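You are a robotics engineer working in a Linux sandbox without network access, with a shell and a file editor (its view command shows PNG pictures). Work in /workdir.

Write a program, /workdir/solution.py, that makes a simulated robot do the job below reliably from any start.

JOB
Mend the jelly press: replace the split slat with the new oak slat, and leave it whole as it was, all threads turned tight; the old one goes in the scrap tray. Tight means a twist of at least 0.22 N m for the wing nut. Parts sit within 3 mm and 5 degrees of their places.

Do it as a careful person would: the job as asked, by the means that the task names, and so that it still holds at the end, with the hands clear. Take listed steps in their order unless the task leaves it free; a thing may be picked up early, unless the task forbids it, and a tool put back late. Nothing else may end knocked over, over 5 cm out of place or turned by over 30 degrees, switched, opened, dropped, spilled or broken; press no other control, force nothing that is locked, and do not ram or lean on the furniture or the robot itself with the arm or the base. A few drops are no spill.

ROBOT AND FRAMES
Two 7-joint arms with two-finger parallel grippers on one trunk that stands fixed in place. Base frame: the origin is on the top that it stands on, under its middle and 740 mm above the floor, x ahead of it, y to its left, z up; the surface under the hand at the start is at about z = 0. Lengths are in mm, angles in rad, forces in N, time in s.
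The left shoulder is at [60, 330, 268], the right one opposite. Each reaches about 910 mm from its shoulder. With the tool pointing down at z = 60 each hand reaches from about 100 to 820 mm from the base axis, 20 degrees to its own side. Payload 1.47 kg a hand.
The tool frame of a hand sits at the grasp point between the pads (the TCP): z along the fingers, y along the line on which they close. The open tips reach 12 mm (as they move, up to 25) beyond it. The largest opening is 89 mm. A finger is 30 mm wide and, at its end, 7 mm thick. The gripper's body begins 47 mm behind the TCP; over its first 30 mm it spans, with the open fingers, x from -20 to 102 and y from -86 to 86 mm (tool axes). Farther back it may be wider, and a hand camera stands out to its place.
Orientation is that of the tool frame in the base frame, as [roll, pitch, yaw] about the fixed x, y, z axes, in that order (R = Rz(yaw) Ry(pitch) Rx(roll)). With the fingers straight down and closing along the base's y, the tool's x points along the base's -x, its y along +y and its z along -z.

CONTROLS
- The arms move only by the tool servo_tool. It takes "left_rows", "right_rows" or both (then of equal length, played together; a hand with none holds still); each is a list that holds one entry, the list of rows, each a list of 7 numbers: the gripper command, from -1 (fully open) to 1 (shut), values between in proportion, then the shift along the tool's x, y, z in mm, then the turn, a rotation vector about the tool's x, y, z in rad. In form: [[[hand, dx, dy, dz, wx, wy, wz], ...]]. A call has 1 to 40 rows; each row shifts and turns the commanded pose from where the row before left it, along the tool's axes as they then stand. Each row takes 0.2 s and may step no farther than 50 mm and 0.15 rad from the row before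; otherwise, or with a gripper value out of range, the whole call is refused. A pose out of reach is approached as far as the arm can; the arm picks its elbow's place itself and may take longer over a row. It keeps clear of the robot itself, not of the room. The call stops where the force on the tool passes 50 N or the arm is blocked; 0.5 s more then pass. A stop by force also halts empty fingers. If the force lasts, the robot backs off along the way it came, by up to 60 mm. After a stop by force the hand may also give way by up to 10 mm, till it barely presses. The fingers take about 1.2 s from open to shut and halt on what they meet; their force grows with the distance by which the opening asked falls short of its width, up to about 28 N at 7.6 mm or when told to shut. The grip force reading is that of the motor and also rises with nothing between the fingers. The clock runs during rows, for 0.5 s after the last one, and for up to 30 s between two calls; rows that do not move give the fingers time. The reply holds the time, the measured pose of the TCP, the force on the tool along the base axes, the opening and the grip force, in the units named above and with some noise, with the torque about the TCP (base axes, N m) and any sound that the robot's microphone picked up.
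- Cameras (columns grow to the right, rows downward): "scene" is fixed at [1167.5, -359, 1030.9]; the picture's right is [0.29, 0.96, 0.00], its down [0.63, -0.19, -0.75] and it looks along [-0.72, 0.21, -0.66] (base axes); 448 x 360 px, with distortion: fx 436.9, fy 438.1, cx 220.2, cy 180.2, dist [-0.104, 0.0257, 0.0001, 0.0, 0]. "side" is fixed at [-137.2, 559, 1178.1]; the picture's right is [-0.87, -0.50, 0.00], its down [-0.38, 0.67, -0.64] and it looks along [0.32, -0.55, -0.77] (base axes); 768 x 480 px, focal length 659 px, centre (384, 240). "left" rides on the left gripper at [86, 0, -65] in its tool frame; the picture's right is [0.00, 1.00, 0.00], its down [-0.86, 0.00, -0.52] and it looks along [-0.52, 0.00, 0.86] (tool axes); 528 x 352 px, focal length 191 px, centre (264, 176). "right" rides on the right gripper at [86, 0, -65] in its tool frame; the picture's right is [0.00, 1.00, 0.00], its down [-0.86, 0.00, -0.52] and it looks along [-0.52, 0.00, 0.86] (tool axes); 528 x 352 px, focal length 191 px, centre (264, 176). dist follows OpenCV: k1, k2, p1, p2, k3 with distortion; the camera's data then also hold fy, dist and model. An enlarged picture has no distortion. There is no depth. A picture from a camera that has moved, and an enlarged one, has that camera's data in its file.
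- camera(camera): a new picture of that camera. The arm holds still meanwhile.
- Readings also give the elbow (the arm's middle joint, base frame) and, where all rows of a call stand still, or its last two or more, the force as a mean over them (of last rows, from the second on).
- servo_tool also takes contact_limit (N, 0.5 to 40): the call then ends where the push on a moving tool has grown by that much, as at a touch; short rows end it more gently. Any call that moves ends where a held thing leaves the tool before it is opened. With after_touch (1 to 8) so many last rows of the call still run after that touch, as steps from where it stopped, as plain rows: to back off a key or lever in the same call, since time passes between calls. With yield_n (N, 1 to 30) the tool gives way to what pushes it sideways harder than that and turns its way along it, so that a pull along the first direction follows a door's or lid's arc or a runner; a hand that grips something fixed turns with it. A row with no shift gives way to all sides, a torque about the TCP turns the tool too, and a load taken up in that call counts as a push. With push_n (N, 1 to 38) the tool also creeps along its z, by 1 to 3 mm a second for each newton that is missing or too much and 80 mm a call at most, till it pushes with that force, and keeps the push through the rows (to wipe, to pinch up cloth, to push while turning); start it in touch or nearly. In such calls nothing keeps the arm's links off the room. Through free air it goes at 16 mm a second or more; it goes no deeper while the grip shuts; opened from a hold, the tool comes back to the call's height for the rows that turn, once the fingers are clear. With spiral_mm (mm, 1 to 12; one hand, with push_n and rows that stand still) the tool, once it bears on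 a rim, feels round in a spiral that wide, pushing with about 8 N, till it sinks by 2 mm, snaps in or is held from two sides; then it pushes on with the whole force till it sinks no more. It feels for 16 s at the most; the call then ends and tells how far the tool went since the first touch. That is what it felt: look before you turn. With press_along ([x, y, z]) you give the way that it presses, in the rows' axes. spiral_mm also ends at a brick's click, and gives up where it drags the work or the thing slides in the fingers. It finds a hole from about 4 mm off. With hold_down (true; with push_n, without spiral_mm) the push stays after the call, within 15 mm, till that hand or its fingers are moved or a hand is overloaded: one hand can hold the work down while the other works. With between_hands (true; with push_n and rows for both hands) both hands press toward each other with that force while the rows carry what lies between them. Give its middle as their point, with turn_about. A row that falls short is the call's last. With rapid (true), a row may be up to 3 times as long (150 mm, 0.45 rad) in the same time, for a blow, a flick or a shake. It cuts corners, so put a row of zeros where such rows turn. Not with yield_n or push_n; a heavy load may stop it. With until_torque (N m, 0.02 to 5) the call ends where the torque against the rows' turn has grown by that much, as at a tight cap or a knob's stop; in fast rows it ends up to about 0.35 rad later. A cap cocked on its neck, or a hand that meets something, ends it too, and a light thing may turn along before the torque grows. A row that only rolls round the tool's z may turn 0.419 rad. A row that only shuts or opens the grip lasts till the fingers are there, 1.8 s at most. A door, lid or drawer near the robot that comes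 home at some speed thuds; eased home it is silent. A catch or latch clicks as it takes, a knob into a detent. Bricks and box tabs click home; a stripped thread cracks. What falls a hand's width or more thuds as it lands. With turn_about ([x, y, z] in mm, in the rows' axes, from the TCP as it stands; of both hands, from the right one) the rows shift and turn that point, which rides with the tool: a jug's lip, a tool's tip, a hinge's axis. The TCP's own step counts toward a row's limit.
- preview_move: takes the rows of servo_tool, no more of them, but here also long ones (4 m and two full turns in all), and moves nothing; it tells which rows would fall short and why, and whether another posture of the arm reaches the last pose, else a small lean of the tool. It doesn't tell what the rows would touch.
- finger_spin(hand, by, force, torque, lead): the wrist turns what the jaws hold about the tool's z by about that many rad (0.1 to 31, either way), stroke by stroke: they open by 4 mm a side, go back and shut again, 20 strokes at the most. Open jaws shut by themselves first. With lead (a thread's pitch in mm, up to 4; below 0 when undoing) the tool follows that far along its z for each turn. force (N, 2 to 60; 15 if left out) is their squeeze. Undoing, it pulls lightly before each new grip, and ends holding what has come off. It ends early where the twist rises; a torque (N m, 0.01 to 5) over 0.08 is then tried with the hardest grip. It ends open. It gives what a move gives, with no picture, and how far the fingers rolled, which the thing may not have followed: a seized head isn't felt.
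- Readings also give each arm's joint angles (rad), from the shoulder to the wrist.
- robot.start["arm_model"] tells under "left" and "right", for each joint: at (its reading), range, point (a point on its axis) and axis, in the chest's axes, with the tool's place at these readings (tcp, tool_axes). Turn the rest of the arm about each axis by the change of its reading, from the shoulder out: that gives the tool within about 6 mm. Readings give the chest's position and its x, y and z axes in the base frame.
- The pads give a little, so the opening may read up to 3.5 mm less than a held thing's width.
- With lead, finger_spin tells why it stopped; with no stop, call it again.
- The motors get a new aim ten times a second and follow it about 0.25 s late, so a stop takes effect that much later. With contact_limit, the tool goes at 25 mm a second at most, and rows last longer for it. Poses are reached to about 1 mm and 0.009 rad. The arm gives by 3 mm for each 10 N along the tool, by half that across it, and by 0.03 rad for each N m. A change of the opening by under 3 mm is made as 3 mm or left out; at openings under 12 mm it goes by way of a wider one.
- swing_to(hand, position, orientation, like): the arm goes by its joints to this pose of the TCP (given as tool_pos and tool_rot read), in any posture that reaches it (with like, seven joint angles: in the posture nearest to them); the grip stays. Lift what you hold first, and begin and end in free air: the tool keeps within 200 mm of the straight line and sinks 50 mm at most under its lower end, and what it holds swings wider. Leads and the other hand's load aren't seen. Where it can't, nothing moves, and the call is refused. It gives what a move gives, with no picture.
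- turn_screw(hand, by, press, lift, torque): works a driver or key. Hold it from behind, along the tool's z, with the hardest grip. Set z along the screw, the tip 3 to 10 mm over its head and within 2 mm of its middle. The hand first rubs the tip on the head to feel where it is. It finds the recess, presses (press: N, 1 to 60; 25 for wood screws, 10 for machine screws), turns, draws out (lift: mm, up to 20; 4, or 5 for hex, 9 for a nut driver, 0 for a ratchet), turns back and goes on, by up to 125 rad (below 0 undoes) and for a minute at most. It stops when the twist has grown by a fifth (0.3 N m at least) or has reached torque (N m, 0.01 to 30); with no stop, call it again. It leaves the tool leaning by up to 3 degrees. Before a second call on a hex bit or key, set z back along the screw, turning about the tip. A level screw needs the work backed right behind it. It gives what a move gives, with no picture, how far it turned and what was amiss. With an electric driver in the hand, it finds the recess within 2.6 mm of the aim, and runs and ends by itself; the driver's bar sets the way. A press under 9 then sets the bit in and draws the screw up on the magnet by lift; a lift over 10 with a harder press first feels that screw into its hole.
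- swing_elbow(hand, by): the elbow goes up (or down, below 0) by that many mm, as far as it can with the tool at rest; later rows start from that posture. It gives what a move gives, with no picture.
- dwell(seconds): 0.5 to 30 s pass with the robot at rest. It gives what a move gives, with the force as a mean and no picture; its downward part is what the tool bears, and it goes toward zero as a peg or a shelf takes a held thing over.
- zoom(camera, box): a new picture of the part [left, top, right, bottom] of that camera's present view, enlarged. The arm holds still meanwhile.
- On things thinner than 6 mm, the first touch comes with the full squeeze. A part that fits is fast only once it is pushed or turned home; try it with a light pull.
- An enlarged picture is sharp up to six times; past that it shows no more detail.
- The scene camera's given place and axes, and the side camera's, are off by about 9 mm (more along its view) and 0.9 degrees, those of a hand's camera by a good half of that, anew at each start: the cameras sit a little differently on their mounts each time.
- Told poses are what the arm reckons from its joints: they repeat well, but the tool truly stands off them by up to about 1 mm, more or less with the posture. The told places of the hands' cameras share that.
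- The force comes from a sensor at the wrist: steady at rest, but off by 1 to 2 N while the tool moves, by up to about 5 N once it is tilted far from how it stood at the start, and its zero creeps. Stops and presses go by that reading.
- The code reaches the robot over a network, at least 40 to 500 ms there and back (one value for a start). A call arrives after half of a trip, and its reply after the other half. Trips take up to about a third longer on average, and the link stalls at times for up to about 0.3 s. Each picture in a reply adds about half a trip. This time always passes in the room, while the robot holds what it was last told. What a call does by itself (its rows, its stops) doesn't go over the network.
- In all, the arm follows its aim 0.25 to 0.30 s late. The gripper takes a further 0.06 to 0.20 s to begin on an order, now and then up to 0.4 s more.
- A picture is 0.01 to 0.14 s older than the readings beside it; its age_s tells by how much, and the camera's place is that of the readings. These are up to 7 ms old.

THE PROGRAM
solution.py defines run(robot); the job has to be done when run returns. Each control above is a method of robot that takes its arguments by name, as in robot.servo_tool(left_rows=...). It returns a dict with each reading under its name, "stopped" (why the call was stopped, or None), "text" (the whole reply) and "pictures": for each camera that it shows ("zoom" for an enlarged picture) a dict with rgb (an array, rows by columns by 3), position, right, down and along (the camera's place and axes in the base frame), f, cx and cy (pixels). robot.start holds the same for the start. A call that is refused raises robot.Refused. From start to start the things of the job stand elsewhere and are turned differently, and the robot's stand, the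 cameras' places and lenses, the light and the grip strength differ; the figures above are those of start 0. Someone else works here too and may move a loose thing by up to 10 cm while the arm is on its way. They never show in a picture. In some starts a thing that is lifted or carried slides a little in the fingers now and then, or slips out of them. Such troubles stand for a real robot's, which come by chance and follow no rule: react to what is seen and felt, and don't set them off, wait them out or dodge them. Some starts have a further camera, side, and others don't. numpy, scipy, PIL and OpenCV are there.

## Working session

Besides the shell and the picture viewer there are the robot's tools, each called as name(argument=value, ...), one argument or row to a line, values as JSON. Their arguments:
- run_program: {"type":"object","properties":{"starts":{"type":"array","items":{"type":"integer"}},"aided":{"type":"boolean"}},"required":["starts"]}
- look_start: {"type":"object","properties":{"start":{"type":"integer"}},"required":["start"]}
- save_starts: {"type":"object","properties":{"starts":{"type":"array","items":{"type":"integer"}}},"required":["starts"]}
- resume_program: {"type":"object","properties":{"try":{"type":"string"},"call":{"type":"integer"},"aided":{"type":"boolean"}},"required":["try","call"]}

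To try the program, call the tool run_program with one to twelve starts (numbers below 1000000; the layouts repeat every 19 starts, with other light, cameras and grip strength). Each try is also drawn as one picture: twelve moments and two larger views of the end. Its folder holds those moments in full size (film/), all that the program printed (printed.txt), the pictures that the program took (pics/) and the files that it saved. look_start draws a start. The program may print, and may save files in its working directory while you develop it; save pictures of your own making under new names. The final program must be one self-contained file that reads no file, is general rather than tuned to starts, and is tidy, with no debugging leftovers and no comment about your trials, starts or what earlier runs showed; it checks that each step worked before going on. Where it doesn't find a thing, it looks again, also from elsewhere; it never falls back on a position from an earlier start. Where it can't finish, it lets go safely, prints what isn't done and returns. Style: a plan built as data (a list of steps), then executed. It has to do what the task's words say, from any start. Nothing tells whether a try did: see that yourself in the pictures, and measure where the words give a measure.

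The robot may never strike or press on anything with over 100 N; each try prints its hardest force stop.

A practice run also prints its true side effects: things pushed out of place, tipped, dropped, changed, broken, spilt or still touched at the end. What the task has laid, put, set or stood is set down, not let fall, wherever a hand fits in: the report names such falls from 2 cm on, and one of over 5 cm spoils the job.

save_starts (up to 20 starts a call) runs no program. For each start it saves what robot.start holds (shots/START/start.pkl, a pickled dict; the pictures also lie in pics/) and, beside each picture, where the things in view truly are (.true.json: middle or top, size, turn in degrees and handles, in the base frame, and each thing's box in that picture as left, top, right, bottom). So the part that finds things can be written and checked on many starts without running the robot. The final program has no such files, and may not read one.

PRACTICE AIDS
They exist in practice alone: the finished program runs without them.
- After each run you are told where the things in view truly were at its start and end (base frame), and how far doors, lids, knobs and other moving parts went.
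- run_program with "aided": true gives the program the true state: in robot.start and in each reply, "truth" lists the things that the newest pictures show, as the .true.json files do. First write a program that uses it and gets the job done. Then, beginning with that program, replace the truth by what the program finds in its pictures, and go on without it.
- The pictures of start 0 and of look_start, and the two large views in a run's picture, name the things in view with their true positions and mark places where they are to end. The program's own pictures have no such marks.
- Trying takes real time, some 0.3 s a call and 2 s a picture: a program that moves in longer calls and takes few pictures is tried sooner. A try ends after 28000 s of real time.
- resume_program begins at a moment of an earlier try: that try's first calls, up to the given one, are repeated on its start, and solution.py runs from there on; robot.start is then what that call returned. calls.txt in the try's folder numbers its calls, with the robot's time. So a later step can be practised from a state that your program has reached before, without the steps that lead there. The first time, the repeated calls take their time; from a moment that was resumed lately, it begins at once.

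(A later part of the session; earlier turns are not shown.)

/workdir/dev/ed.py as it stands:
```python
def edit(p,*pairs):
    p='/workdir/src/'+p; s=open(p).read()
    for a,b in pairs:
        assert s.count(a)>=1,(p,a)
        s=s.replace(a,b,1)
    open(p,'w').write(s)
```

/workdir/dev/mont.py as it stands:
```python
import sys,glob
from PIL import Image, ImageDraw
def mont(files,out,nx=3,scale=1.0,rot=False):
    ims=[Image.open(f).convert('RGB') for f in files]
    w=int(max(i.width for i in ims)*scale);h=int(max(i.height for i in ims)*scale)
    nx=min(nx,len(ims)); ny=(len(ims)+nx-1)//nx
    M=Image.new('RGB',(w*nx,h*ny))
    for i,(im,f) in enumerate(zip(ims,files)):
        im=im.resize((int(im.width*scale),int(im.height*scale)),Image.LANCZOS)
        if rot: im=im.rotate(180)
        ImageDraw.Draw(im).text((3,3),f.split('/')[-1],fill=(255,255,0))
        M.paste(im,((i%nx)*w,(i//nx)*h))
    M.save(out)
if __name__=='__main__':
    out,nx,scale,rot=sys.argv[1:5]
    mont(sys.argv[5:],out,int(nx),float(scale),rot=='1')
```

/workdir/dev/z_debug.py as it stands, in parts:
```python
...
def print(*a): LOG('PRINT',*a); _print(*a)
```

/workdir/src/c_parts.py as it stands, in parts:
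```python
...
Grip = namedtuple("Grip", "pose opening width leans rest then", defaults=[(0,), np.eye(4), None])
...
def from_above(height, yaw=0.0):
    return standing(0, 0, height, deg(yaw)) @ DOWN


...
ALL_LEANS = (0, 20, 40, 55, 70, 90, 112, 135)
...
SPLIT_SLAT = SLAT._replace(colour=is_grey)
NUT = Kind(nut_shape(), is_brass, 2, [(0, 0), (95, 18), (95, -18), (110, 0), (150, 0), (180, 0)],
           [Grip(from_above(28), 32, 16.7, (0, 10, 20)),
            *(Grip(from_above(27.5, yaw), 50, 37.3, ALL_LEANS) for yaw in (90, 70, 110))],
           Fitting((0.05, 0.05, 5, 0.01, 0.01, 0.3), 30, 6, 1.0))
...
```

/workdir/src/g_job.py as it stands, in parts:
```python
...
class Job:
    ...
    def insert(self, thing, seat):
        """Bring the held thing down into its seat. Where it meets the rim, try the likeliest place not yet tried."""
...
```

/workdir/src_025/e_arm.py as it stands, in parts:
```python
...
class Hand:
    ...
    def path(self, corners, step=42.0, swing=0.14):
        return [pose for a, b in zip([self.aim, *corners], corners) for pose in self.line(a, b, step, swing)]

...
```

run_program(
  starts=[51,53,54,55,65,67],
  aided=true,
)

```text
start 51: the program ran to its end; ended at 729 s after 410 calls; force stops 0; side effects: none; picture: runs/032_start51/film.png
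truly, at the start (base frame, mm): jelly press base middle [316.0, 100.0, 109.0], turned -94.0 degrees; oak slat middle [274.0, -272.0, 52.0], turned -93.0 degrees; oak slat middle [277.0, 75.0, 68.0], turned -58.0 degrees; oak slat middle [299.0, 57.0, 68.0], turned -22.0 degrees; oak slat middle [327.0, 55.0, 68.0], turned 14.0 degrees; oak slat middle [351.0, 70.0, 68.0], turned 50.0 degrees; oak slat middle [362.0, 97.0, 68.0], turned 86.0 degrees; oak slat middle [355.0, 124.0, 68.0], turned 122.0 degrees; oak slat middle [305.0, 145.0, 68.0], turned -166.0 degrees; oak slat middle [281.0, 129.0, 68.0], turned -130.0 degrees; cage hoop middle [316.0, 100.0, 104.0], turned -94.0 degrees; filling collar middle [316.0, 100.0, 123.0], turned -94.0 degrees; press yoke middle [316.0, 100.0, 183.0], turned -94.0 degrees; wing nut middle [322.0, 187.0, 202.0], turned -94.0 degrees; wing nut middle [310.0, 13.0, 202.0], turned -94.0 degrees; split slat middle [270.0, 103.0, 68.0], turned -94.0 degrees
truly, at the end (base frame, mm): jelly press base middle [316.0, 100.0, 109.0], turned -94.0 degrees; oak slat middle [274.0, -272.0, 52.0], turned -93.0 degrees; oak slat middle [327.0, 55.0, 68.0], turned 14.0 degrees; oak slat middle [351.0, 70.0, 68.0], turned 50.0 degrees; oak slat middle [362.0, 97.0, 68.0], turned 86.0 degrees; oak slat middle [355.0, 124.0, 68.0], turned 122.0 degrees; oak slat middle [305.0, 144.0, 68.0], turned -166.0 degrees; oak slat middle [281.0, 129.0, 68.0], turned -130.0 degrees; cage hoop middle [316.0, 100.0, 104.0], turned -94.0 degrees; filling collar middle [316.0, 100.0, 123.0], turned -94.0 degrees; press yoke middle [316.0, 100.0, 183.0], turned -94.0 degrees; wing nut middle [322.0, 186.0, 202.0], turned -94.0 degrees; wing nut middle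 [332.0, -348.0, 20.0], turned -87.0 degrees; split slat middle [270.0, 103.0, 68.0], turned -94.0 degrees; scrap tray inside top [367.0, -232.0, 16.0], turned 79.0 degrees; scrap tray middle [367.0, -232.0, 25.0], turned 79.0 degrees
second wing nut: it slipped out of the fingers
second wing nut: it slipped out of the fingers
second wing nut: it slipped out of the fingers
second wing nut: it slipped out of the fingers
second wing nut: the fingers missed the second wing nut
second wing nut: the fingers missed the second wing nut
second wing nut: the second wing nut was not where it had been
second wing nut: the fingers missed the second wing nut
second wing nut: the fingers missed the second wing nut
second wing nut: the second wing nut was not where it had been
Stopped: the second wing nut could not be brought. Not done: trial 2; trial 3

start 53: the program ran to its end; ended at 563 s after 321 calls; force stops 0; side effects: none; picture: runs/032_start53/film.png
truly, at the start (base frame, mm): jelly press base middle [318.0, 62.0, 109.0], turned -143.0 degrees; oak slat middle [244.0, -305.0, 52.0], turned -91.0 degrees; oak slat middle [274.0, 76.0, 68.0], turned -107.0 degrees; oak slat middle [274.0, 47.0, 68.0], turned -71.0 degrees; oak slat middle [291.0, 24.0, 68.0], turned -35.0 degrees; oak slat middle [319.0, 16.0, 68.0], turned 1.0 degrees; oak slat middle [345.0, 25.0, 68.0], turned 37.0 degrees; oak slat middle [361.0, 77.0, 68.0], turned 109.0 degrees; oak slat middle [344.0, 100.0, 68.0], turned 145.0 degrees; oak slat middle [317.0, 108.0, 68.0], turned -179.0 degrees; cage hoop middle [318.0, 62.0, 104.0], turned -143.0 degrees; filling collar middle [318.0, 62.0, 123.0], turned -143.0 degrees; press yoke middle [318.0, 62.0, 183.0],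 turned -143.0 degrees; wing nut middle [387.0, 114.0, 202.0], turned -143.0 degrees; wing nut middle [248.0, 10.0, 202.0], turned -143.0 degrees; split slat middle [290.0, 99.0, 68.0], turned -143.0 degrees
truly, at the end (base frame, mm): jelly press base middle [318.0, 62.0, 109.0], turned -143.0 degrees; oak slat middle [244.0, -305.0, 52.0], turned -91.0 degrees; oak slat middle [274.0, 47.0, 68.0], turned -71.0 degrees; oak slat middle [291.0, 25.0, 68.0], turned -35.0 degrees; oak slat middle [319.0, 16.0, 68.0], turned 1.0 degrees; oak slat middle [346.0, 26.0, 68.0], turned 37.0 degrees; oak slat middle [362.0, 49.0, 68.0], turned 73.0 degrees; oak slat middle [361.0, 77.0, 68.0], turned 109.0 degrees; oak slat middle [344.0, 100.0, 68.0], turned 145.0 degrees; oak slat middle [317.0, 108.0, 68.0], turned -179.0 degrees; cage hoop middle [318.0, 62.0, 104.0], turned -143.0 degrees; filling collar middle [318.0, 62.0, 123.0], turned -143.0 degrees; press yoke middle [318.0, 62.0, 183.0], turned -143.0 degrees; wing nut middle [387.0, 115.0, 202.0], turned -143.0 degrees; wing nut middle [392.0, -214.0, 20.0], turned -125.0 degrees; scrap tray inside top [354.0, -291.0, 16.0], turned -92.0 degrees
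second wing nut: it slipped out of the fingers
second wing nut: it slipped out of the fingers
second wing nut: the fingers missed the second wing nut
second wing nut: the fingers missed the second wing nut
second wing nut: the fingers missed the second wing nut
second wing nut: the fingers missed the second wing nut
second wing nut: the fingers missed the second wing nut
second wing nut: the fingers missed the second wing nut
second wing nut: the fingers missed the second wing nut
Stopped: the second wing nut could not be brought. Not done: trial 0; trial 1; trial 2; trial 3

start 54: the program ran to its end; ended at 677 s after 395 calls; force stops 0; side effects: none; picture: runs/032_start54/film.png
truly, at the start (base frame, mm): jelly press base middle [391.0, -127.0, 109.0], turned -101.0 degrees; oak slat middle [328.0, -351.0, 52.0], turned -90.0 degrees; oak slat middle [350.0, -146.0, 68.0], turned -65.0 degrees; oak slat middle [369.0, -167.0, 68.0], turned -29.0 degrees; oak slat middle [423.0, -161.0, 68.0], turned 43.0 degrees; oak slat middle [436.0, -136.0, 68.0], turned 79.0 degrees; oak slat middle [433.0, -107.0, 68.0], turned 115.0 degrees; oak slat middle [414.0, -87.0, 68.0], turned 151.0 degrees; oak slat middle [386.0, -81.0, 68.0], turned -173.0 degrees; oak slat middle [360.0, -93.0, 68.0], turned -137.0 degrees; cage hoop middle [391.0, -127.0, 104.0], turned -101.0 degrees; filling collar middle [391.0, -127.0, 123.0], turned -101.0 degrees; press yoke middle [391.0, -127.0, 183.0], turned -101.0 degrees; wing nut middle [408.0, -41.0, 202.0], turned -101.0 degrees; wing nut middle [374.0, -212.0, 202.0], turned -101.0 degrees; split slat middle [346.0, -118.0, 68.0], turned -101.0 degrees
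truly, at the end (base frame, mm): jelly press base middle [391.0, -127.0, 109.0], turned -101.0 degrees; oak slat middle [328.0, -352.0, 52.0], turned -90.0 degrees; oak slat middle [349.0, -146.0, 68.0], turned -65.0 degrees; oak slat middle [369.0, -167.0, 68.0], turned -29.0 degrees; oak slat middle [397.0, -173.0, 68.0], turned 7.0 degrees; oak slat middle [422.0, -161.0, 68.0], turned 43.0 degrees; oak slat middle [436.0, -136.0, 68.0], turned 79.0 degrees; oak slat middle [433.0, -108.0, 68.0], turned 115.0 degrees; oak slat middle [414.0, -87.0, 68.0], turned 151.0 degrees; oak slat middle [386.0, -81.0, 68.0], turned -173.0 degrees; oak slat middle [360.0, -93.0, 68.0], turned -137.0 degrees; cage hoop middle [391.0, -127.0, 104.0], turned -101.0 degrees; filling collar middle [391.0, -127.0, 123.0], turned -101.0 degrees; press yoke middle [391.0, -127.0, 183.0], turned -101.0 degrees; wing nut middle [408.0, -42.0, 202.0], turned -101.0 degrees; wing nut middle [294.0, -523.0, 11.0], turned -110.0 degrees
second wing nut: something stood in the way
second wing nut: it slipped out of the fingers
second wing nut: the second wing nut was not where it had been
second wing nut: it slipped out of the fingers
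second wing nut: it slipped out of the fingers

start 55: the program ran to its end; ended at 614 s after 361 calls; force stops 0; side effects: none; picture: runs/032_start55/film.png
truly, at the start (base frame, mm): jelly press base middle [299.0, 126.0, 109.0], turned -114.0 degrees; oak slat middle [203.0, -156.0, 52.0], turned -93.0 degrees; oak slat middle [254.0, 116.0, 68.0], turned -78.0 degrees; oak slat middle [269.0, 92.0, 68.0], turned -42.0 degrees; oak slat middle [295.0, 80.0, 68.0], turned -6.0 degrees; oak slat middle [323.0, 86.0, 68.0], turned 30.0 degrees; oak slat middle [341.0, 108.0, 68.0], turned 66.0 degrees; oak slat middle [344.0, 136.0, 68.0], turned 102.0 degrees; oak slat middle [304.0, 172.0, 68.0], turned 174.0 degrees; oak slat middle [276.0, 166.0, 68.0], turned -150.0 degrees; cage hoop middle [299.0, 126.0, 104.0], turned -114.0 degrees; filling collar middle [299.0, 126.0, 123.0], turned -114.0 degrees; press yoke middle [299.0, 126.0, 183.0], turned -114.0 degrees; wing nut middle [334.0, 206.0, 202.0], turned -114.0 degrees; wing nut middle [264.0, 46.0, 202.0], turned -114.0 degrees; split slat middle [257.0, 145.0, 68.0], turned -114.0 degrees
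truly, at the end (base frame, mm): jelly press base middle [300.0, 126.0, 109.0], turned -114.0 degrees; oak slat middle [204.0, -156.0, 52.0], turned -93.0 degrees; oak slat middle [255.0, 116.0, 68.0], turned -78.0 degrees; oak slat middle [269.0, 91.0, 68.0], turned -42.0 degrees; oak slat middle [295.0, 80.0, 68.0], turned -6.0 degrees; oak slat middle [323.0, 86.0, 68.0], turned 30.0 degrees; oak slat middle [342.0, 107.0, 68.0], turned 66.0 degrees; oak slat middle [344.0, 136.0, 68.0], turned 102.0 degrees; oak slat middle [304.0, 172.0, 68.0], turned 174.0 degrees; oak slat middle [276.0, 165.0, 68.0], turned -150.0 degrees; cage hoop middle [300.0, 126.0, 104.0], turned -114.0 degrees; filling collar middle [300.0, 126.0, 123.0], turned -114.0 degrees; press yoke middle [300.0, 126.0, 183.0], turned -114.0 degrees; wing nut middle [334.0, 205.0, 202.0], turned -114.0 degrees; wing nut middle [362.0, -97.0, 23.0], turned -81.0 degrees; split slat middle [257.0, 144.0, 68.0], turned -114.0 degrees
second wing nut: something stood in the way
second wing nut: it slipped out of the fingers
second wing nut: it slipped out of the fingers
second wing nut: it slipped out of the fingers
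second wing nut: it slipped out of the fingers

start 65: the program ran to its end; ended at 702 s after 386 calls; force stops 0; side effects: none; picture: runs/032_start65/film.png
truly, at the start (base frame, mm): jelly press base middle [289.0, 125.0, 109.0], turned -118.0 degrees; oak slat middle [202.0, -123.0, 52.0], turned -99.0 degrees; oak slat middle [243.0, 119.0, 68.0], turned -82.0 degrees; oak slat middle [281.0, 80.0, 68.0], turned -10.0 degrees; oak slat middle [309.0, 84.0, 68.0], turned 26.0 degrees; oak slat middle [329.0, 103.0, 68.0], turned 62.0 degrees; oak slat middle [335.0, 131.0, 68.0], turned 98.0 degrees; oak slat middle [322.0, 157.0, 68.0], turned 134.0 degrees; oak slat middle [297.0, 171.0, 68.0], turned 170.0 degrees; oak slat middle [269.0, 167.0, 68.0], turned -154.0 degrees; cage hoop middle [289.0, 125.0, 104.0], turned -118.0 degrees; filling collar middle [289.0, 125.0, 123.0], turned -118.0 degrees; press yoke middle [289.0, 125.0, 183.0], turned -118.0 degrees; wing nut middle [330.0, 202.0, 202.0], turned -118.0 degrees; wing nut middle [247.0, 49.0, 202.0], turned -118.0 degrees; split slat middle [249.0, 147.0, 68.0], turned -118.0 degrees
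truly, at the end (base frame, mm): jelly press base middle [289.0, 125.0, 109.0], turned -118.0 degrees; oak slat middle [202.0, -123.0, 52.0], turned -99.0 degrees; oak slat middle [243.0, 119.0, 68.0], turned -82.0 degrees; oak slat middle [256.0, 93.0, 68.0], turned -46.0 degrees; oak slat middle [281.0, 80.0, 68.0], turned -10.0 degrees; oak slat middle [309.0, 84.0, 68.0], turned 26.0 degrees; oak slat middle [329.0, 103.0, 68.0], turned 62.0 degrees; oak slat middle [335.0, 131.0, 68.0], turned 98.0 degrees; oak slat middle [322.0, 157.0, 68.0], turned 134.0 degrees; oak slat middle [297.0, 170.0, 68.0], turned 170.0 degrees; oak slat middle [269.0, 167.0, 68.0], turned -154.0 degrees; cage hoop middle [289.0, 125.0, 104.0], turned -118.0 degrees; filling collar middle [289.0, 125.0, 123.0], turned -118.0 degrees; press yoke middle [289.0, 125.0, 183.0], turned -118.0 degrees; wing nut middle [330.0, 202.0, 202.0], turned -118.0 degrees; wing nut middle [345.0, -223.0, 23.0], turned -31.0 degrees
second wing nut: something stood in the way
second wing nut: it slipped out of the fingers
second wing nut: something stood in the way
second wing nut: the arm was held up on its way
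second wing nut: it slipped out of the fingers
second wing nut: the second wing nut was not where it had been
second wing nut: it slipped out of the fingers
second wing nut: it slipped out of the fingers

start 67: the program ran to its end; ended at 874 s after 532 calls; force stops 0; side effects: none; picture: runs/032_start67/film.png
truly, at the start (base frame, mm): jelly press base middle [228.0, -81.0, 109.0], turned -65.0 degrees; oak slat middle [222.0, -375.0, 52.0], turned -87.0 degrees; oak slat middle [233.0, -127.0, 68.0], turned 7.0 degrees; oak slat middle [259.0, -115.0, 68.0], turned 43.0 degrees; oak slat middle [273.0, -90.0, 68.0], turned 79.0 degrees; oak slat middle [270.0, -62.0, 68.0], turned 115.0 degrees; oak slat middle [251.0, -41.0, 68.0], turned 151.0 degrees; oak slat middle [223.0, -35.0, 68.0], turned -173.0 degrees; oak slat middle [197.0, -47.0, 68.0], turned -137.0 degrees; oak slat middle [183.0, -72.0, 68.0], turned -101.0 degrees; cage hoop middle [228.0, -81.0, 104.0], turned -65.0 degrees; filling collar middle [228.0, -81.0, 123.0], turned -65.0 degrees; press yoke middle [228.0, -81.0, 183.0], turned -65.0 degrees; wing nut middle [192.0, -2.0, 202.0], turned -65.0 degrees; wing nut middle [264.0, -160.0, 202.0], turned -65.0 degrees; split slat middle [186.0, -100.0, 68.0], turned -65.0 degrees
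truly, at the end (base frame, mm): jelly press base middle [228.0, -81.0, 109.0], turned -65.0 degrees; oak slat middle [222.0, -375.0, 52.0], turned -87.0 degrees; oak slat middle [233.0, -127.0, 68.0], turned 6.0 degrees; oak slat middle [259.0, -115.0, 68.0], turned 42.0 degrees; oak slat middle [273.0, -90.0, 68.0], turned 79.0 degrees; oak slat middle [270.0, -62.0, 68.0], turned 115.0 degrees; oak slat middle [250.0, -41.0, 68.0], turned 150.0 degrees; oak slat middle [223.0, -35.0, 68.0], turned -173.0 degrees; oak slat middle [197.0, -47.0, 68.0], turned -137.0 degrees; oak slat middle [183.0, -72.0, 68.0], turned -102.0 degrees; cage hoop middle [228.0, -81.0, 104.0], turned -66.0 degrees; filling collar middle [228.0, -81.0, 123.0], turned -66.0 degrees; press yoke middle [228.0, -81.0, 183.0], turned -65.0 degrees; wing nut middle [192.0, -2.0, 202.0], turned -65.0 degrees; wing nut middle [370.0, -204.0, 23.0], turned 85.0 degrees; split slat middle [186.0, -100.0, 68.0], turned -66.0 degrees
second wing nut: something stood in the way
second wing nut: it slipped out of the fingers
second wing nut: it slipped out of the fingers
second wing nut: something stood in the way
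second wing nut: the arm was held up on its way
second wing nut: it slipped out of the fingers
second wing nut: the fingers missed the second wing nut
second wing nut: the fingers missed the second wing nut
second wing nut: the fingers missed the second wing nut
second wing nut: it slipped out of the fingers
```

```bash
cd /workdir; grep -v preview runs/032_start53/log.txt | awk '$1>100' | cut -c1-210 | head -90
```

```text
 101    t188 n1 g0.28 [ 343.4 -129.9   85.4] J7 1.43 F [0.0, 0.0, -0.1] Tz 0.0 w 31.9   
 102    t190 n6 g0.28 [ 343.  -129.7  329.7] J7 1.44 F [0.2, -0.3, -0.1] Tz -0.01 w 31.9   
 103    t194 n13 g0.28 [ 343.7 -129.8  300.3] J7 0.09 F [-0.1, 0.0, 0.1] Tz 0.0 w 31.9   
 104 FIT fit_near second wing nut 0.22/0.19 180 col 0.37 [ 342.8  -130.89   11.99] y133.91 t0.01 d [-0.64 -1.49 -0.01] 0.1s
 104 FIT fit_near second wing nut 0.80/0.75 178 col 0.86 [ 337.6  -119.75   11.8 ] y151.00 t0.03 d [-5.83  9.66 -0.2 ] 0.1s
 105    t197 n9 g0.28 [318.7  63.2 299.5] J7 -0.01 F [0.0, -0.1, 0.0] Tz 0.0 w 31.9   
 106 FIT fit_near press 0.70/0.64 551 col 0.85 [319.02  63.05  11.99] y-143.14 t0.13 d [-0.11  0.23 -0.01] 0.1s
 107    t200 n14 g0.28 [ 355.5 -295.4  300. ] J7 0.24 F [0.2, -0.2, 0.0] Tz 0.0 w 31.9   
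 108 FIT fit_near scrap tray 0.61/0.55 294 col 0.84 [ 355.16 -294.45   11.59] y-2.48 t0.02 d [-0.22  0.12 -0.41] 0.1s
 108 FIT fit_near scrap tray 0.78/0.76 294 col 0.89 [ 355.28 -291.22   11.61] y-2.52 t0.06 d [-0.09  3.35 -0.39] 0.3s
 109    t203 n5 g0.28 [ 287.7 -299.1  300. ] J7 0.27 F [0.2, 0.0, -0.1] Tz -0.01 w 31.9   
 110 FIT fit_near slat holder 0.81/0.73 101 col 0.95 [ 245.21 -303.67   12.35] y-90.45 t0.05 d [-0.18  0.49  0.35] 0.1s
 111    t204 n3 g0.28 [ 287.9 -299.   300. ] J7 0.27 F [0.1, 0.0, -0.1] Tz 0.0 w 31.9   
 112 FIT fit_near new slat 0.75/0.33 124 col 0.97 [ 244.5  -304.05   11.4 ] y-87.70 t0.07 d [-0.89  0.11 -0.6 ] 0.1s
 113    t206 n3 g0.28 [ 287.9 -299.   300. ] J7 0.27 F [0.2, 0.0, 0.0] Tz 0.0 w 31.9   
 115    t211 n22 g0.28 [ 288.  -298.8  300. ] J7 -1.76 F [0.0, 0.1, -0.1] Tz 0.0 w 31.9   
 116       NOW oak slat [244.0, -305.0, 52.0] -91.0 0
 116       NOW split slat [290.0, 99.0, 68.0] -143.0 0
 116       mid [ 250.09 -303.08   43.86]
 116 FIT search_fallen new slat 0.48/0.43 158 col 0.97 [ 258.97 -301.13    4.9 ] y-82.36 t13.13 d [13.57  3.02 -7.1 ] 1.2s
 118    t233 n12 g0.28 [ 337.6 -120.3   83.6] J7 -1.36 F [0.2, -0.2, -0.2] Tz 0.0 w 31.9   
 119    t234 n1 g0.28 [ 337.6 -120.2   83.9] J7 -1.35 F [0.1, -0.1, 0.0] Tz 0.0 w 31.9   
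 120 FIT fit_near second wing nut 0.88/0.77 150 col 0.85 [ 337.54 -120.17   11.81] y151.32 t0.06 d [-0.06 -0.42 -0.19] 0.1s
 121    t235 n1 g0.28 [ 337.4 -120.9   63.9] J7 -1.34 F [0.0, 0.0, -0.1] Tz 0.01 w 31.9   
 122    t238 n9 g0.28 [ 337.  -120.7   39.4] J7 -1.30 F [0.2, 0.1, 0.2] Tz 0.0 w 31.9 {'contact_limit': 5}  
 123    t239 n1 g1.00 [ 337.1 -120.6   39.4] J7 -1.30 F [0.1, 0.1, 0.0] Tz 0.0 w 17.2   
 124    t241 n7 g1.00 [ 337.3 -120.4   67.5] J7 -1.34 F [0.3, -0.1, -0.5] Tz 0.0 w 17.2 {'contact_limit': 15}  
 129    t245 n5 g1.00 [ 353.9 -177.3   95.2] J7 -1.48 F [0.3, -0.1, -0.3] Tz -0.01 w 17.2   
 130 FIT measure_held second wing nut 0.78/0.68 122  [ 354.13 -177.32   67.69] y150.97 t1.10 d [0.03 0.06 0.09] 0.2s
 131    t247 n9 g1.00 [ 353.6 -177.9   51.4] J7 -1.44 F [0.1, -0.1, -0.4] Tz 0.0 w 17.2 {'contact_limit': 8}  
 132    t250 n12 g1.00 [ 353.7 -177.1   39.2] J7 -1.42 F [0.4, -0.2, 0.1] Tz 0.0 w 17.2 {'contact_limit': 3.0} stopped in row 10 (right hand): the force on the tool changed by as much as was asked; the 
 133    t251 n4 g1.00 [ 353.6 -177.1   39.2] J7 -1.42 F [0.2, -0.4, 0.3] Tz 0.01 w 17.2 {'contact_limit': 3.0} stopped in row 3 (right hand): the force on the tool changed by as much as was asked; the  
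 134    t252 n1 g0.48 [ 353.6 -177.1   39.2] J7 -1.42 F [0.2, 0.1, -0.1] Tz 0.0 w 23.1   
 135    t253 n1 g0.28 [ 353.6 -177.2   39.1] J7 -1.42 F [0.2, -0.1, 0.0] Tz 0.0 w 31.9   
 136    t254 n3 g0.28 [ 353.6 -178.6   69.7] J7 -1.47 F [0.2, -0.3, -0.3] Tz 0.0 w 31.9   
 137    t255 n1 g0.28 [ 353.6 -177.9   89.9] J7 -1.49 F [0.2, -0.3, -0.1] Tz 0.0 w 31.9   
 138 FIT fit_near second wing nut 0.89/0.86 150 col 0.81 [ 353.89 -176.47   12.04] y151.48 t0.06 d [-0.41  0.45  0.04] 0.1s
 138       TRUE wing nut (387.0, 115.0, 202.0) -143.0 0
 138       TRUE wing nut (354.0, -177.0, 23.0) -29.0 0
 138 === STEP 4 trial 0
 140    t257 n2 g0.28 [ 354.  -176.6   84.2] J7 -1.49 F [0.2, 0.1, -0.2] Tz 0.0 w 31.9 {'contact_limit': 8}  
 141 FIT fit_near second wing nut 0.88/0.82 150 col 0.84 [ 354.19 -176.42   12.04] y151.27 t0.03 d [0.29 0.05 0.04] 0.0s
 142    t258 n1 g0.28 [ 354.7 -176.9   64.6] J7 -1.48 F [0.4, -0.1, 0.1] Tz -0.01 w 31.9   
 143    t259 n1 g0.28 [ 354.4 -176.8   64.3] J7 -1.47 F [0.5, 0.0, 0.0] Tz -0.01 w 31.9   
 144    t261 n9 g0.28 [ 354.1 -176.2   40.2] J7 -1.43 F [0.3, 0.0, 0.1] Tz -0.01 w 31.9 {'contact_limit': 5}  
 145    t263 n1 g1.00 [ 354.1 -176.2   40. ] J7 -1.43 F [0.3, -0.1, 0.0] Tz -0.01 w 17.2   
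 146    t265 n7 g1.00 [ 353.8 -176.5   68. ] J7 -1.47 F [0.3, -0.1, -0.4] Tz -0.01 w 17.2 {'contact_limit': 15}  
 150    t280 n14 g1.00 [ 354.2 -176.3  116.4] J7 -0.03 F [0.4, 0.0, -0.3] Tz 0.0 w 17.2   
 151    t282 n6 g1.00 [ 354.2 -176.8   91.4] J7 0.26 F [0.3, 0.0, -0.3] Tz -0.01 w 17.2 {'contact_limit': 8}  
 152    t284 n1 g-0.60 [ 354.1 -176.8   91.3] J7 0.26 F [0.4, -0.1, 0.0] Tz 0.0 w 71.5   
 152 INJECT drop second wing nut [ 367.58 -171.21   67.45] y94.46 t31.62
 153    t285 n1 g1.00 [ 354.1 -176.8   91.3] J7 0.26 F [0.3, 0.0, 0.0] Tz -0.01 w 0.0   
 153 PRINT second wing nut: it slipped out of the fingers
 154    t287 n1 g0.28 [ 354.1 -176.8   91.3] J7 0.26 F [0.3, 0.0, 0.0] Tz 0.0 w 31.9   
 155    t289 n6 g0.28 [ 353.9 -177.8  329.3] J7 -0.53 F [0.3, 0.0, -0.1] Tz -0.01 w 31.9   
 156    t292 n15 g0.28 [ 367.6 -172.4  299.9] J7 0.22 F [0.2, 0.0, -0.1] Tz 0.0 w 31.9   
 157 FIT fit_near second wing nut 0.00/0.00 0  [0. 0. 0.] y0.00 t0.00 d [-367.58  171.21  -12.  ] 0.1s
 157 FIT fit_near second wing nut 0.00/0.00 0  [0. 0. 0.] y0.00 t0.00 d [-367.58  171.21  -12.  ] 0.2s
 158    t294 n3 g0.28 [ 367.5 -172.3  299.9] J7 0.22 F [0.2, -0.1, -0.2] Tz 0.0 w 31.9   
 160    t300 n22 g0.28 [ 367.1 -172.   299.9] J7 -2.04 F [0.2, -0.1, -0.1] Tz -0.01 w 31.9   
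 161       NOW wing nut [387.0, 115.0, 202.0] -143.0 0
 161       NOW wing nut [395.0, -171.0, 20.0] -83.0 95
 161       mid [ 395.42 -170.26   19.69]
 161 FIT search_fallen second wing nut 0.65/0.59 348 col 0.77 [ 384.6  -171.66   21.09] y96.09 t97.32 d [17.02 -0.45  9.09] 1.5s
 162    t316 n18 g0.28 [317.8  61.8 300.6] J7 0.01 F [0.2, -0.3, -0.1] Tz 0.0 w 31.9   
 163 FIT fit_near press 0.74/0.70 544 col 0.85 [319.18  63.19  12.16] y-143.09 t0.13 d [0.16 0.14 0.17] 0.1s
 164    t320 n14 g0.28 [ 355.  -292.8  299.5] J7 0.49 F [0.5, -0.2, -0.1] Tz -0.01 w 31.9   
 165 FIT fit_near scrap tray 0.78/0.75 294 col 0.89 [ 354.87 -291.28   11.44] y-2.52 t0.11 d [-0.41 -0.05 -0.16] 0.0s
 166    t322 n5 g0.28 [ 287.  -299.1  299.3] J7 0.55 F [0.4, -0.1, -0.2] Tz -0.01 w 31.9   
 167 FIT fit_near slat holder 0.81/0.76 96 col 0.98 [ 245.29 -303.52   12.49] y-90.56 t0.12 d [0.08 0.15 0.14] 0.0s
 168    t323 n3 g0.28 [ 287.2 -299.1  299.4] J7 0.55 F [0.4, -0.1, -0.3] Tz -0.01 w 31.9   
 169 FIT fit_near new slat 0.52/0.37 113 col 0.92 [ 259.59 -302.12    6.05] y-85.06 t14.17 d [ 0.62 -0.99  1.15] 0.1s
 169 FIT fit_near new slat 0.58/0.37 141 col 0.92 [ 259.72 -301.97    6.24] y-86.02 t13.79 d [ 0.75 -0.84  1.34] 0.1s
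 171    t325 n1 g-0.12 [ 287.2 -299.1  299.4] J7 0.55 F [0.4, -0.2, -0.2] Tz 0.0 w 49.9   
 172    t332 n29 g-0.12 [ 417.2 -159.9   89.2] J7 -2.01 F [0.5, -0.2, -0.1] Tz -0.04 w 49.9   
 173    t333 n3 g-0.12 [ 417.1 -160.2   76.2] J7 -2.02 F [0.4, -0.3, -0.1] Tz -0.04 w 49.9 {'contact_limit': 8}  
 174 FIT fit_near second wing nut 0.87/0.85 173 col 0.91 [ 384.9  -172.61   19.55] y97.51 t94.95 d [ 0.3  -0.94 -1.54] 0.1s
 175    t334 n1 g-0.12 [ 408.  -167.2   59.1] J7 -2.02 F [0.3, -0.4, 0.1] Tz -0.04 w 49.9   
 176    t335 n1 g-0.12 [ 407.7 -166.1   58.2] J7 -2.02 F [0.3, -0.3, -0.1] Tz -0.03 w 49.9   
 177    t336 n1 g-0.12 [ 408.5 -166.    59.6] J7 -2.03 F [0.2, -0.2, -0.1] Tz -0.03 w 49.9   
 178    t337 n5 g-0.12 [ 402.4 -169.    45.4] J7 -2.02 F [0.3, -0.2, 0.1] Tz -0.03 w 49.9 {'contact_limit': 5}  
 179    t338 n1 g0.03 [ 402.4 -168.9   45.5] J7 -2.02 F [0.3, -0.2, 0.1] Tz -0.03 w 42.9   
 180    t341 n9 g0.03 [ 402.6 -169.    42.6] J7 -2.02 F [0.4, -0.4, 0.5] Tz -0.03 w 42.9 {'contact_limit': 2} stopped in row 8 (right hand): the force on the tool changed by as much as was asked; the  
 181    t343 n1 g1.00 [ 402.9 -168.9   43.5] J7 -2.02 F [0.6, -0.7, 2.1] Tz -0.03 w 25.5   
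 182    t344 n1 g0.03 [ 403.3 -168.8   42.9] J7 -2.02 F [0.8, -0.9, 1.2] Tz -0.04 w 43.6   
 182 PRINT second wing nut: the fingers missed the second wing nut
 183    t345 n1 g-0.12 [ 401.9 -168.9   42.6] J7 -2.02 F [0.6, -0.3, 0.0] Tz -0.04 w 49.5   
 184    t347 n7 g-0.12 [ 402.1 -167.7  330.2] J7 -2.05 F [0.4, -0.3, -0.2] Tz -0.04 w 49.5   
 185    t354 n27 g-0.12 [ 392.7 -170.2  300. ] J7 0.38 F [0.2, -0.2, 0.0] Tz 0.0 w 49.5   
 186 FIT fit_near second wing nut 0.14/0.05 171 col 0.54 [ 383.81 -172.34   19.53] y95.52 t99.75 d [-1.09  0.27 -0.02] 0.0s
```

```bash
cd /workdir; cat > solution.py <<'E'
import numpy as np
def run(robot):
    s=robot.start; print(s['right_tool_pos'],s['right_tool_rot'])
    robot.zoom(camera='right',box=[164,90,364,223])
    for w in (39,35,30,0):
        r=robot.servo_tool(right_rows=[[[1-2*w/89]+[0]*6]]); print(w,r['right_grip_width'],r['right_wrist_force'])
        r=robot.zoom(camera='right',box=[164,90,364,223])
        print([t for t in r['truth'] if 'nut' in t['name']])
E
sed -n 176,183p runs/032_start53/calls.txt | cut -c1-200
```

```text
176 334.9 s servo_tool
177 335.8 s servo_tool
178 337.4 s servo_tool
179 338.5 s servo_tool
180 340.8 s servo_tool
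181 342.8 s servo_tool
182 344.1 s servo_tool
183 345.1 s servo_tool
```

resume_program(
  try="032_start53",
  call=180,
  aided=true,
)

```text
start 53: the program ran to its end; ended at 346 s after 9 calls; force stops 0; side effects: jp nut1 is still touched; picture: runs/033_start53/film.png
truly, at the start (base frame, mm): jelly press base middle [318.0, 62.0, 109.0], turned -143.0 degrees; oak slat middle [244.0, -305.0, 52.0], turned -91.0 degrees; oak slat middle [274.0, 76.0, 68.0], turned -107.0 degrees; oak slat middle [274.0, 47.0, 68.0], turned -71.0 degrees; oak slat middle [291.0, 24.0, 68.0], turned -35.0 degrees; oak slat middle [319.0, 16.0, 68.0], turned 1.0 degrees; oak slat middle [345.0, 25.0, 68.0], turned 37.0 degrees; oak slat middle [361.0, 77.0, 68.0], turned 109.0 degrees; oak slat middle [344.0, 100.0, 68.0], turned 145.0 degrees; oak slat middle [317.0, 108.0, 68.0], turned -179.0 degrees; cage hoop middle [318.0, 62.0, 104.0], turned -143.0 degrees; filling collar middle [318.0, 62.0, 123.0], turned -143.0 degrees; press yoke middle [318.0, 62.0, 183.0], turned -143.0 degrees; wing nut middle [387.0, 114.0, 202.0], turned -143.0 degrees; wing nut middle [248.0, 10.0, 202.0], turned -143.0 degrees; split slat middle [290.0, 99.0, 68.0], turned -143.0 degrees
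truly, at the end (base frame, mm): jelly press base middle [318.0, 62.0, 109.0], turned -143.0 degrees; oak slat middle [244.0, -305.0, 52.0], turned -91.0 degrees; oak slat middle [274.0, 47.0, 68.0], turned -71.0 degrees; oak slat middle [291.0, 25.0, 68.0], turned -35.0 degrees; oak slat middle [319.0, 16.0, 68.0], turned 1.0 degrees; oak slat middle [346.0, 26.0, 68.0], turned 37.0 degrees; cage hoop middle [318.0, 62.0, 104.0], turned -143.0 degrees; filling collar middle [318.0, 62.0, 123.0], turned -143.0 degrees; press yoke middle [318.0, 62.0, 183.0], turned -143.0 degrees; wing nut middle [387.0, 115.0, 202.0], turned -143.0 degrees; wing nut middle [393.0, -179.0, 20.0], turned -87.0 degrees; scrap tray inside top [354.0, -291.0, 16.0], turned -92.0 degrees; press board middle [307.0, -105.0, 14.0], turned -91.0 degrees; scrap tray middle [354.0, -291.0, 25.0], turned -92.0 degrees; press leaflet middle [569.0, -396.0, 133.0], turned -93.0 degrees
[402.7, -168.8, 42.5] [-3.007, -0.426, -3.03]
39 38.7 [0.6, 0.0, 0.6]
[{'name': 'wing nut', 'centre': [387.0, 115.0, 202.0], 'size': [38.0, 18.0, 22.0], 'yaw': -143.0, 'tilt': 0, 'foot_top_z': [191.0, 213.0]}, {'name': 'wing nut', 'centre': [395.0, -172.0, 20.0], 'size': [38.0, 18.0, 22.0], 'yaw': -83.0, 'tilt': 95, 'foot_top_z': [5.0, 34.0]}]
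35 35.2 [0.4, -0.1, 0.5]
[{'name': 'wing nut', 'centre': [387.0, 115.0, 202.0], 'size': [38.0, 18.0, 22.0], 'yaw': -143.0, 'tilt': 0, 'foot_top_z': [191.0, 213.0]}, {'name': 'wing nut', 'centre': [395.0, -174.0, 20.0], 'size': [38.0, 18.0, 22.0], 'yaw': -83.0, 'tilt': 95, 'foot_top_z': [5.0, 34.0]}]
30 26.0 [0.7, -0.2, 2.2]
[{'name': 'wing nut', 'centre': [387.0, 115.0, 202.0], 'size': [38.0, 18.0, 22.0], 'yaw': -143.0, 'tilt': 0, 'foot_top_z': [191.0, 213.0]}, {'name': 'wing nut', 'centre': [395.0, -178.0, 20.0], 'size': [38.0, 18.0, 22.0], 'yaw': -88.0, 'tilt': 103, 'foot_top_z': [5.0, 36.0]}]
0 26.0 [0.3, -0.2, 0.3]
[{'name': 'wing nut', 'centre': [387.0, 115.0, 202.0], 'size': [38.0, 18.0, 22.0], 'yaw': -143.0, 'tilt': 0, 'foot_top_z': [191.0, 213.0]}, {'name': 'wing nut', 'centre': [393.0, -179.0, 20.0], 'size': [38.0, 18.0, 22.0], 'yaw': -87.0, 'tilt': 99, 'foot_top_z': [5.0, 34.0]}]
```

```bash
cd /workdir; ls runs/033_start53/pics | head -20; python dev/mont.py pics/a.png 3 1 0 runs/033_start53/pics/*zoom*.png
```

```text
214_zoom.json
214_zoom.png
216_zoom.json
216_zoom.png
218_zoom.json
218_zoom.png
220_zoom.json
220_zoom.png
222_zoom.json
222_zoom.png
```

View /workdir/pics/a.png

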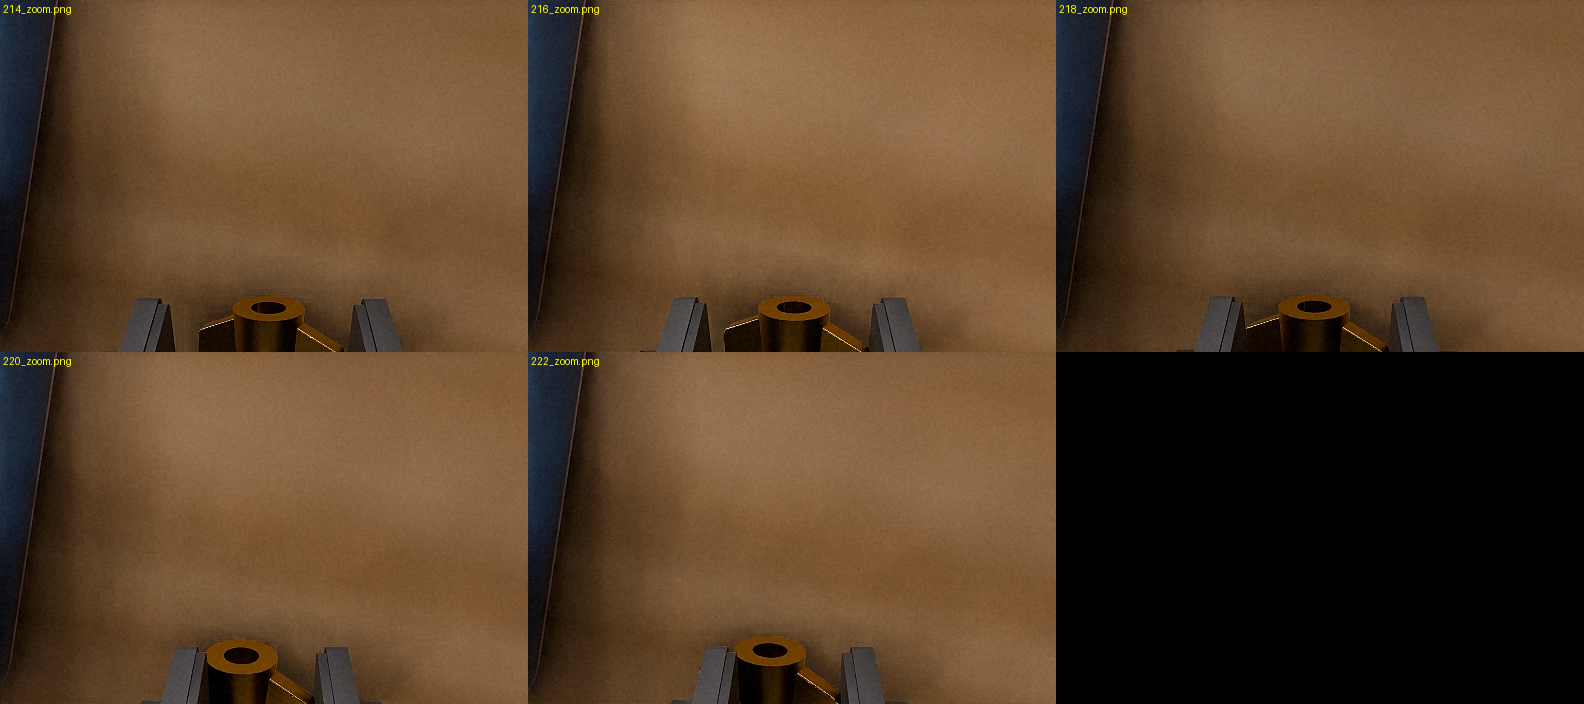

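```bash
cd /workdir; python - <<'E'
import sys; sys.path.insert(0,'dev')
from ed import edit
edit('c_parts.py',("""[Grip(from_above(28), 32, 16.7, (0, 10, 20)),
            *(Grip(from_above(27.5, yaw), 50, 37.3, ALL_LEANS) for yaw in (90, 70, 110))],""",
"""[Grip(from_above(28), 32, 16.7, (0, 10, 20)), Grip(from_above(27.5, 90), 50, 37.3, ALL_LEANS)],"""),
("(95, 18), (95, -18)","(95, 14), (95, -14)"))
E
for s in 51 53 54 55 65 67; do echo == $s; grep -B7 -E "PRINT.*(stood|held up|not where)" runs/032_start$s/log.txt | grep -v preview| cut -c1-200 | head -60; done
```

```text
== 51
 343    t608 n3 g-0.12 [ 281.9 -270.5  299.7] J7 0.24 F [0.1, -0.3, -0.2] Tz 0.01 w 49.9   
 344 FIT fit_near new slat 0.90/0.88 135 col 1.00 [ 274.4  -272.21   12.53] y-92.73 t0.14 d [-0.21 -0.05  0.07] 0.1s
 346    t612 n15 g-0.12 [ 374.7 -367.6  136.2] J7 0.01 F [0.3, 0.2, 0.3] Tz 0.04 w 49.9   
 347    t616 n14 g-0.12 [ 374.6 -366.5   68.8] J7 -0.07 F [0.4, 0.1, 0.2] Tz 0.04 w 49.9 {'contact_limit': 8}  
 348 FIT fit_near second wing nut 0.00/0.00 0  [0. 0. 0.] y0.00 t0.00 d [-330.9   339.96  -22.8 ] 0.2s
 348 FIT fit_near second wing nut 0.00/0.00 0  [0. 0. 0.] y0.00 t0.00 d [-330.9   339.96  -22.8 ] 0.2s
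 348 PRINT second wing nut: the second wing nut was not where it had been
--
 404    t719 n3 g-0.12 [ 281.7 -270.7  300.8] J7 0.01 F [-0.2, -0.3, -0.3] Tz -0.01 w 49.9   
 405 FIT fit_near new slat 0.90/0.88 135 col 1.00 [ 274.22 -272.17   12.63] y-92.67 t0.20 d [-0.38 -0.32  0.05] 0.1s
 407    t723 n11 g-0.12 [ 363.  -340.3  145.2] J7 0.02 F [0.1, 0.2, 0.0] Tz 0.01 w 49.9   
 408    t726 n14 g-0.12 [ 363.2 -340.3   78.8] J7 0.03 F [0.1, 0.0, 0.1] Tz 0.0 w 49.9 {'contact_limit': 8}  
 409 FIT fit_near second wing nut 0.00/0.00 0  [0. 0. 0.] y0.00 t0.00 d [-321.08  350.07  -26.69] 0.1s
 409 FIT fit_near second wing nut 0.00/0.00 0  [0. 0. 0.] y0.00 t0.00 d [-321.08  350.07  -26.69] 0.2s
 409 PRINT second wing nut: the second wing nut was not where it had been
== 53
== 54
 133    t241 n1 g1.00 [ 327.6 -430.4   38.4] J7 -1.26 F [-0.1, -0.2, 0.4] Tz 0.0 w 17.6   
 134    t243 n7 g1.00 [ 327.6 -430.3   67.2] J7 -1.31 F [0.0, -0.2, -0.1] Tz 0.0 w 17.6 {'contact_limit': 15}  
 138    t255 n31 g1.00 [ 315.8 -284.6  191.6] J7 2.00 F [0.0, 0.0, 0.2] Tz 0.01 w 17.6   
 139    t258 n24 g1.00 [ 316.2 -285.1  141. ] J7 2.09 F [0.0, -0.3, 0.4] Tz -0.01 w 17.6 {'contact_limit': 8} stopped in row 13 (right hand): the force on the tool changed by as much as was asked; the
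 139 PRINT second wing nut: something stood in the way
--
 214    t375 n3 g0.28 [ 329.4 -352.7  299.7] J7 0.33 F [-0.2, -0.4, 0.1] Tz 0.0 w 31.9   
 215 FIT fit_near new slat 0.78/0.73 107 col 1.00 [ 327.88 -352.59   11.45] y-89.35 t0.05 d [ 0.04  0.2  -0.25] 0.0s
 217    t378 n10 g0.28 [ 282.  -425.9  136.2] J7 0.73 F [-0.2, -0.1, 0.2] Tz 0.0 w 31.9   
 218    t381 n11 g0.28 [ 282.4 -425.9   83.7] J7 0.73 F [0.3, -0.3, -0.1] Tz 0.0 w 31.9 {'contact_limit': 8}  
 219 FIT fit_near second wing nut 0.00/0.00 0  [0. 0. 0.] y0.00 t0.00 d [-281.47  425.67  -12.  ] 0.1s
 219 FIT fit_near second wing nut 0.00/0.00 0  [0. 0. 0.] y0.00 t0.00 d [-281.47  425.67  -12.  ] 0.3s
 219 PRINT second wing nut: the second wing nut was not where it had been
== 55
 129    t222 n1 g1.00 [ 289.7 -115.5   39.1] J7 -0.15 F [-0.2, 0.0, -0.2] Tz 0.0 w 17.3   
 130    t225 n7 g1.00 [ 289.2 -115.3   67. ] J7 -0.09 F [-0.2, 0.1, -0.9] Tz -0.01 w 17.3 {'contact_limit': 15}  
 134    t243 n15 g1.00 [266.4 -91.2 142.7] J7 1.30 F [-0.1, 0.0, -0.6] Tz 0.0 w 17.3   
 135    t246 n13 g1.00 [266.3 -92.1  82.8] J7 1.34 F [-0.3, 1.2, -1.5] Tz 0.02 w 17.3 {'contact_limit': 8} stopped in row 13 (right hand): the force on the tool changed by as much as was asked; the 
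 135 PRINT second wing nut: something stood in the way
== 65
 119    t214 n1 g1.00 [354.8   4.5  39.4] J7 1.71 F [-0.1, -0.1, 0.1] Tz 0.01 w 17.3   
 120    t216 n7 g1.00 [354.4   5.1  67. ] J7 1.73 F [0.0, 0.0, -0.5] Tz 0.01 w 17.3 {'contact_limit': 15}  
 124    t234 n8 g1.00 [304.3  -9.5 176.4] J7 2.52 F [-0.3, -0.2, 0.0] Tz 0.03 w 17.3   
 125    t236 n17 g1.00 [304.1  -9.2 151.6] J7 2.59 F [-2.0, 0.3, 0.9] Tz 0.09 w 17.3 {'contact_limit': 8} stopped in row 7 (right hand): the force on the tool changed by as much as was asked; the  
 125 PRINT second wing nut: something stood in the way
--
 222    t397 n34 g1.00 [ 349.4 -434.9   95.9] J7 1.66 F [-0.3, -0.7, -0.4] Tz 0.07 w 38.1   
 223 FIT measure_held second wing nut 0.84/0.79 154  [ 374.54 -421.78   79.96] y-58.12 t2.24 d [0.76 1.04 0.64] 0.2s
 224    t400 n13 g1.00 [ 349.2 -435.4   72. ] J7 1.60 F [2.1, -1.6, 4.1] Tz 0.33 w 38.1 {'contact_limit': 8} stopped in row 7 (right hand): the force on the tool changed by as much as was asked; the  
 224 PRINT second wing nut: something stood in the way
 225    t402 n7 g1.00 [ 345.5 -439.7  329.7] J7 2.26 F [-0.9, -0.6, 0.2] Tz 0.02 w 38.1   
 226    t411 n39 g1.00 [285.5 120.1 308.5] J7 0.55 F [-0.3, -0.1, -0.4] Tz 0.01 w 38.1   
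 226 PRINT second wing nut: the arm was held up on its way
--
 246 FIT fit_near new slat 0.86/0.82 136 col 0.96 [ 202.39 -123.52   12.7 ] y81.10 t0.04 d [0.09 0.16 0.2 ] 0.1s
 248    t453 n1 g0.28 [ 220.3 -123.8  299.6] J7 0.79 F [0.0, -0.1, -0.4] Tz 0.0 w 32.1   
 249    t456 n10 g0.28 [ 302.9 -111.3  138. ] J7 1.62 F [-0.3, -0.4, -0.1] Tz 0.0 w 32.1   
 250    t459 n11 g0.28 [ 302.7 -111.8   87.2] J7 1.65 F [-0.3, -0.3, 0.0] Tz 0.01 w 32.1 {'contact_limit': 8}  
 251 FIT fit_near second wing nut 0.00/0.00 0  [0. 0. 0.] y0.00 t0.00 d [-302.47  111.54  -15.03] 0.1s
 251 FIT fit_near second wing nut 0.00/0.00 0  [0. 0. 0.] y0.00 t0.00 d [-302.47  111.54  -15.03] 0.2s
 251 PRINT second wing nut: the second wing nut was not where it had been
== 67
 135    t251 n1 g1.00 [ 344.6 -216.8   39.2] J7 -0.63 F [0.0, -0.1, 0.1] Tz -0.01 w 17.2   
 136    t253 n7 g1.00 [ 345.2 -216.7   67. ] J7 -0.63 F [-0.1, -0.1, -0.1] Tz -0.01 w 17.2 {'contact_limit': 15}  
 140    t265 n22 g1.00 [ 310.8 -243.3  181.6] J7 1.04 F [0.5, 0.5, -0.4] Tz -0.06 w 17.2   
 141    t266 n21 g1.00 [ 310.7 -243.6  170.3] J7 1.19 F [0.5, 0.5, -0.2] Tz -0.05 w 17.2 {'contact_limit': 8}  ["right hand out of reach, approached as far as the arm can: row 3 (row 3: the arm would 
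 141 PRINT second wing nut: something stood in the way
--
 266 FIT fit_near slat holder 0.64/0.54 124 col 1.00 [ 220.84 -375.57   12.38] y-87.29 t0.18 d [ 0.36 -0.21  0.17] 0.1s
 267    t471 n3 g0.28 [ 278.3 -393.1  297.5] J7 1.09 F [0.3, 0.5, -0.2] Tz -0.03 w 32.0   
 268 FIT fit_near new slat 0.80/0.68 122 col 1.00 [ 221.06 -375.63   12.37] y-86.69 t0.04 d [ 0.53 -0.27  0.15] 0.1s
 270    t473 n1 g-0.12 [ 278.3 -393.1  297.5] J7 1.09 F [0.2, 0.5, -0.2] Tz -0.03 w 50.2   
 271    t478 n20 g-0.12 [330.3  26.9 162.9] J7 2.68 F [0.3, 0.7, -0.3] Tz -0.02 w 50.2   
 272    t483 n18 g-0.12 [339.   32.1  80.8] J7 2.44 F [0.6, 0.7, -0.3] Tz -0.01 w 50.2 {'contact_limit': 8} stopped in row 18 (right hand): the arm was blocked (hand on something outside); the comma [
 272 PRINT second wing nut: something stood in the way
--
 293    t519 n1 g1.00 [337.5  34.2  43.4] J7 -0.02 F [0.5, 0.6, 0.3] Tz 0.05 w 38.0   ['hardest press of base, trunk or arm so far: 51 N', 'stops so far: 1']
 294    t522 n7 g1.00 [337.8  34.2  71.3] J7 0.01 F [0.4, 0.5, -0.4] Tz 0.02 w 38.0 {'contact_limit': 15}  ['hardest press of base, trunk or arm so far: 51 N', 'stops so far: 1']
 299    t525 n23 g1.00 [335.5  39.3  70. ] J7 -0.09 F [0.3, 0.6, 0.1] Tz 0.0 w 17.2  stopped in row 5 (right hand): the held thing left the tool; the commanded pose is now the ['hardest press of base,
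 299 PRINT second wing nut: the arm was held up on its way
```

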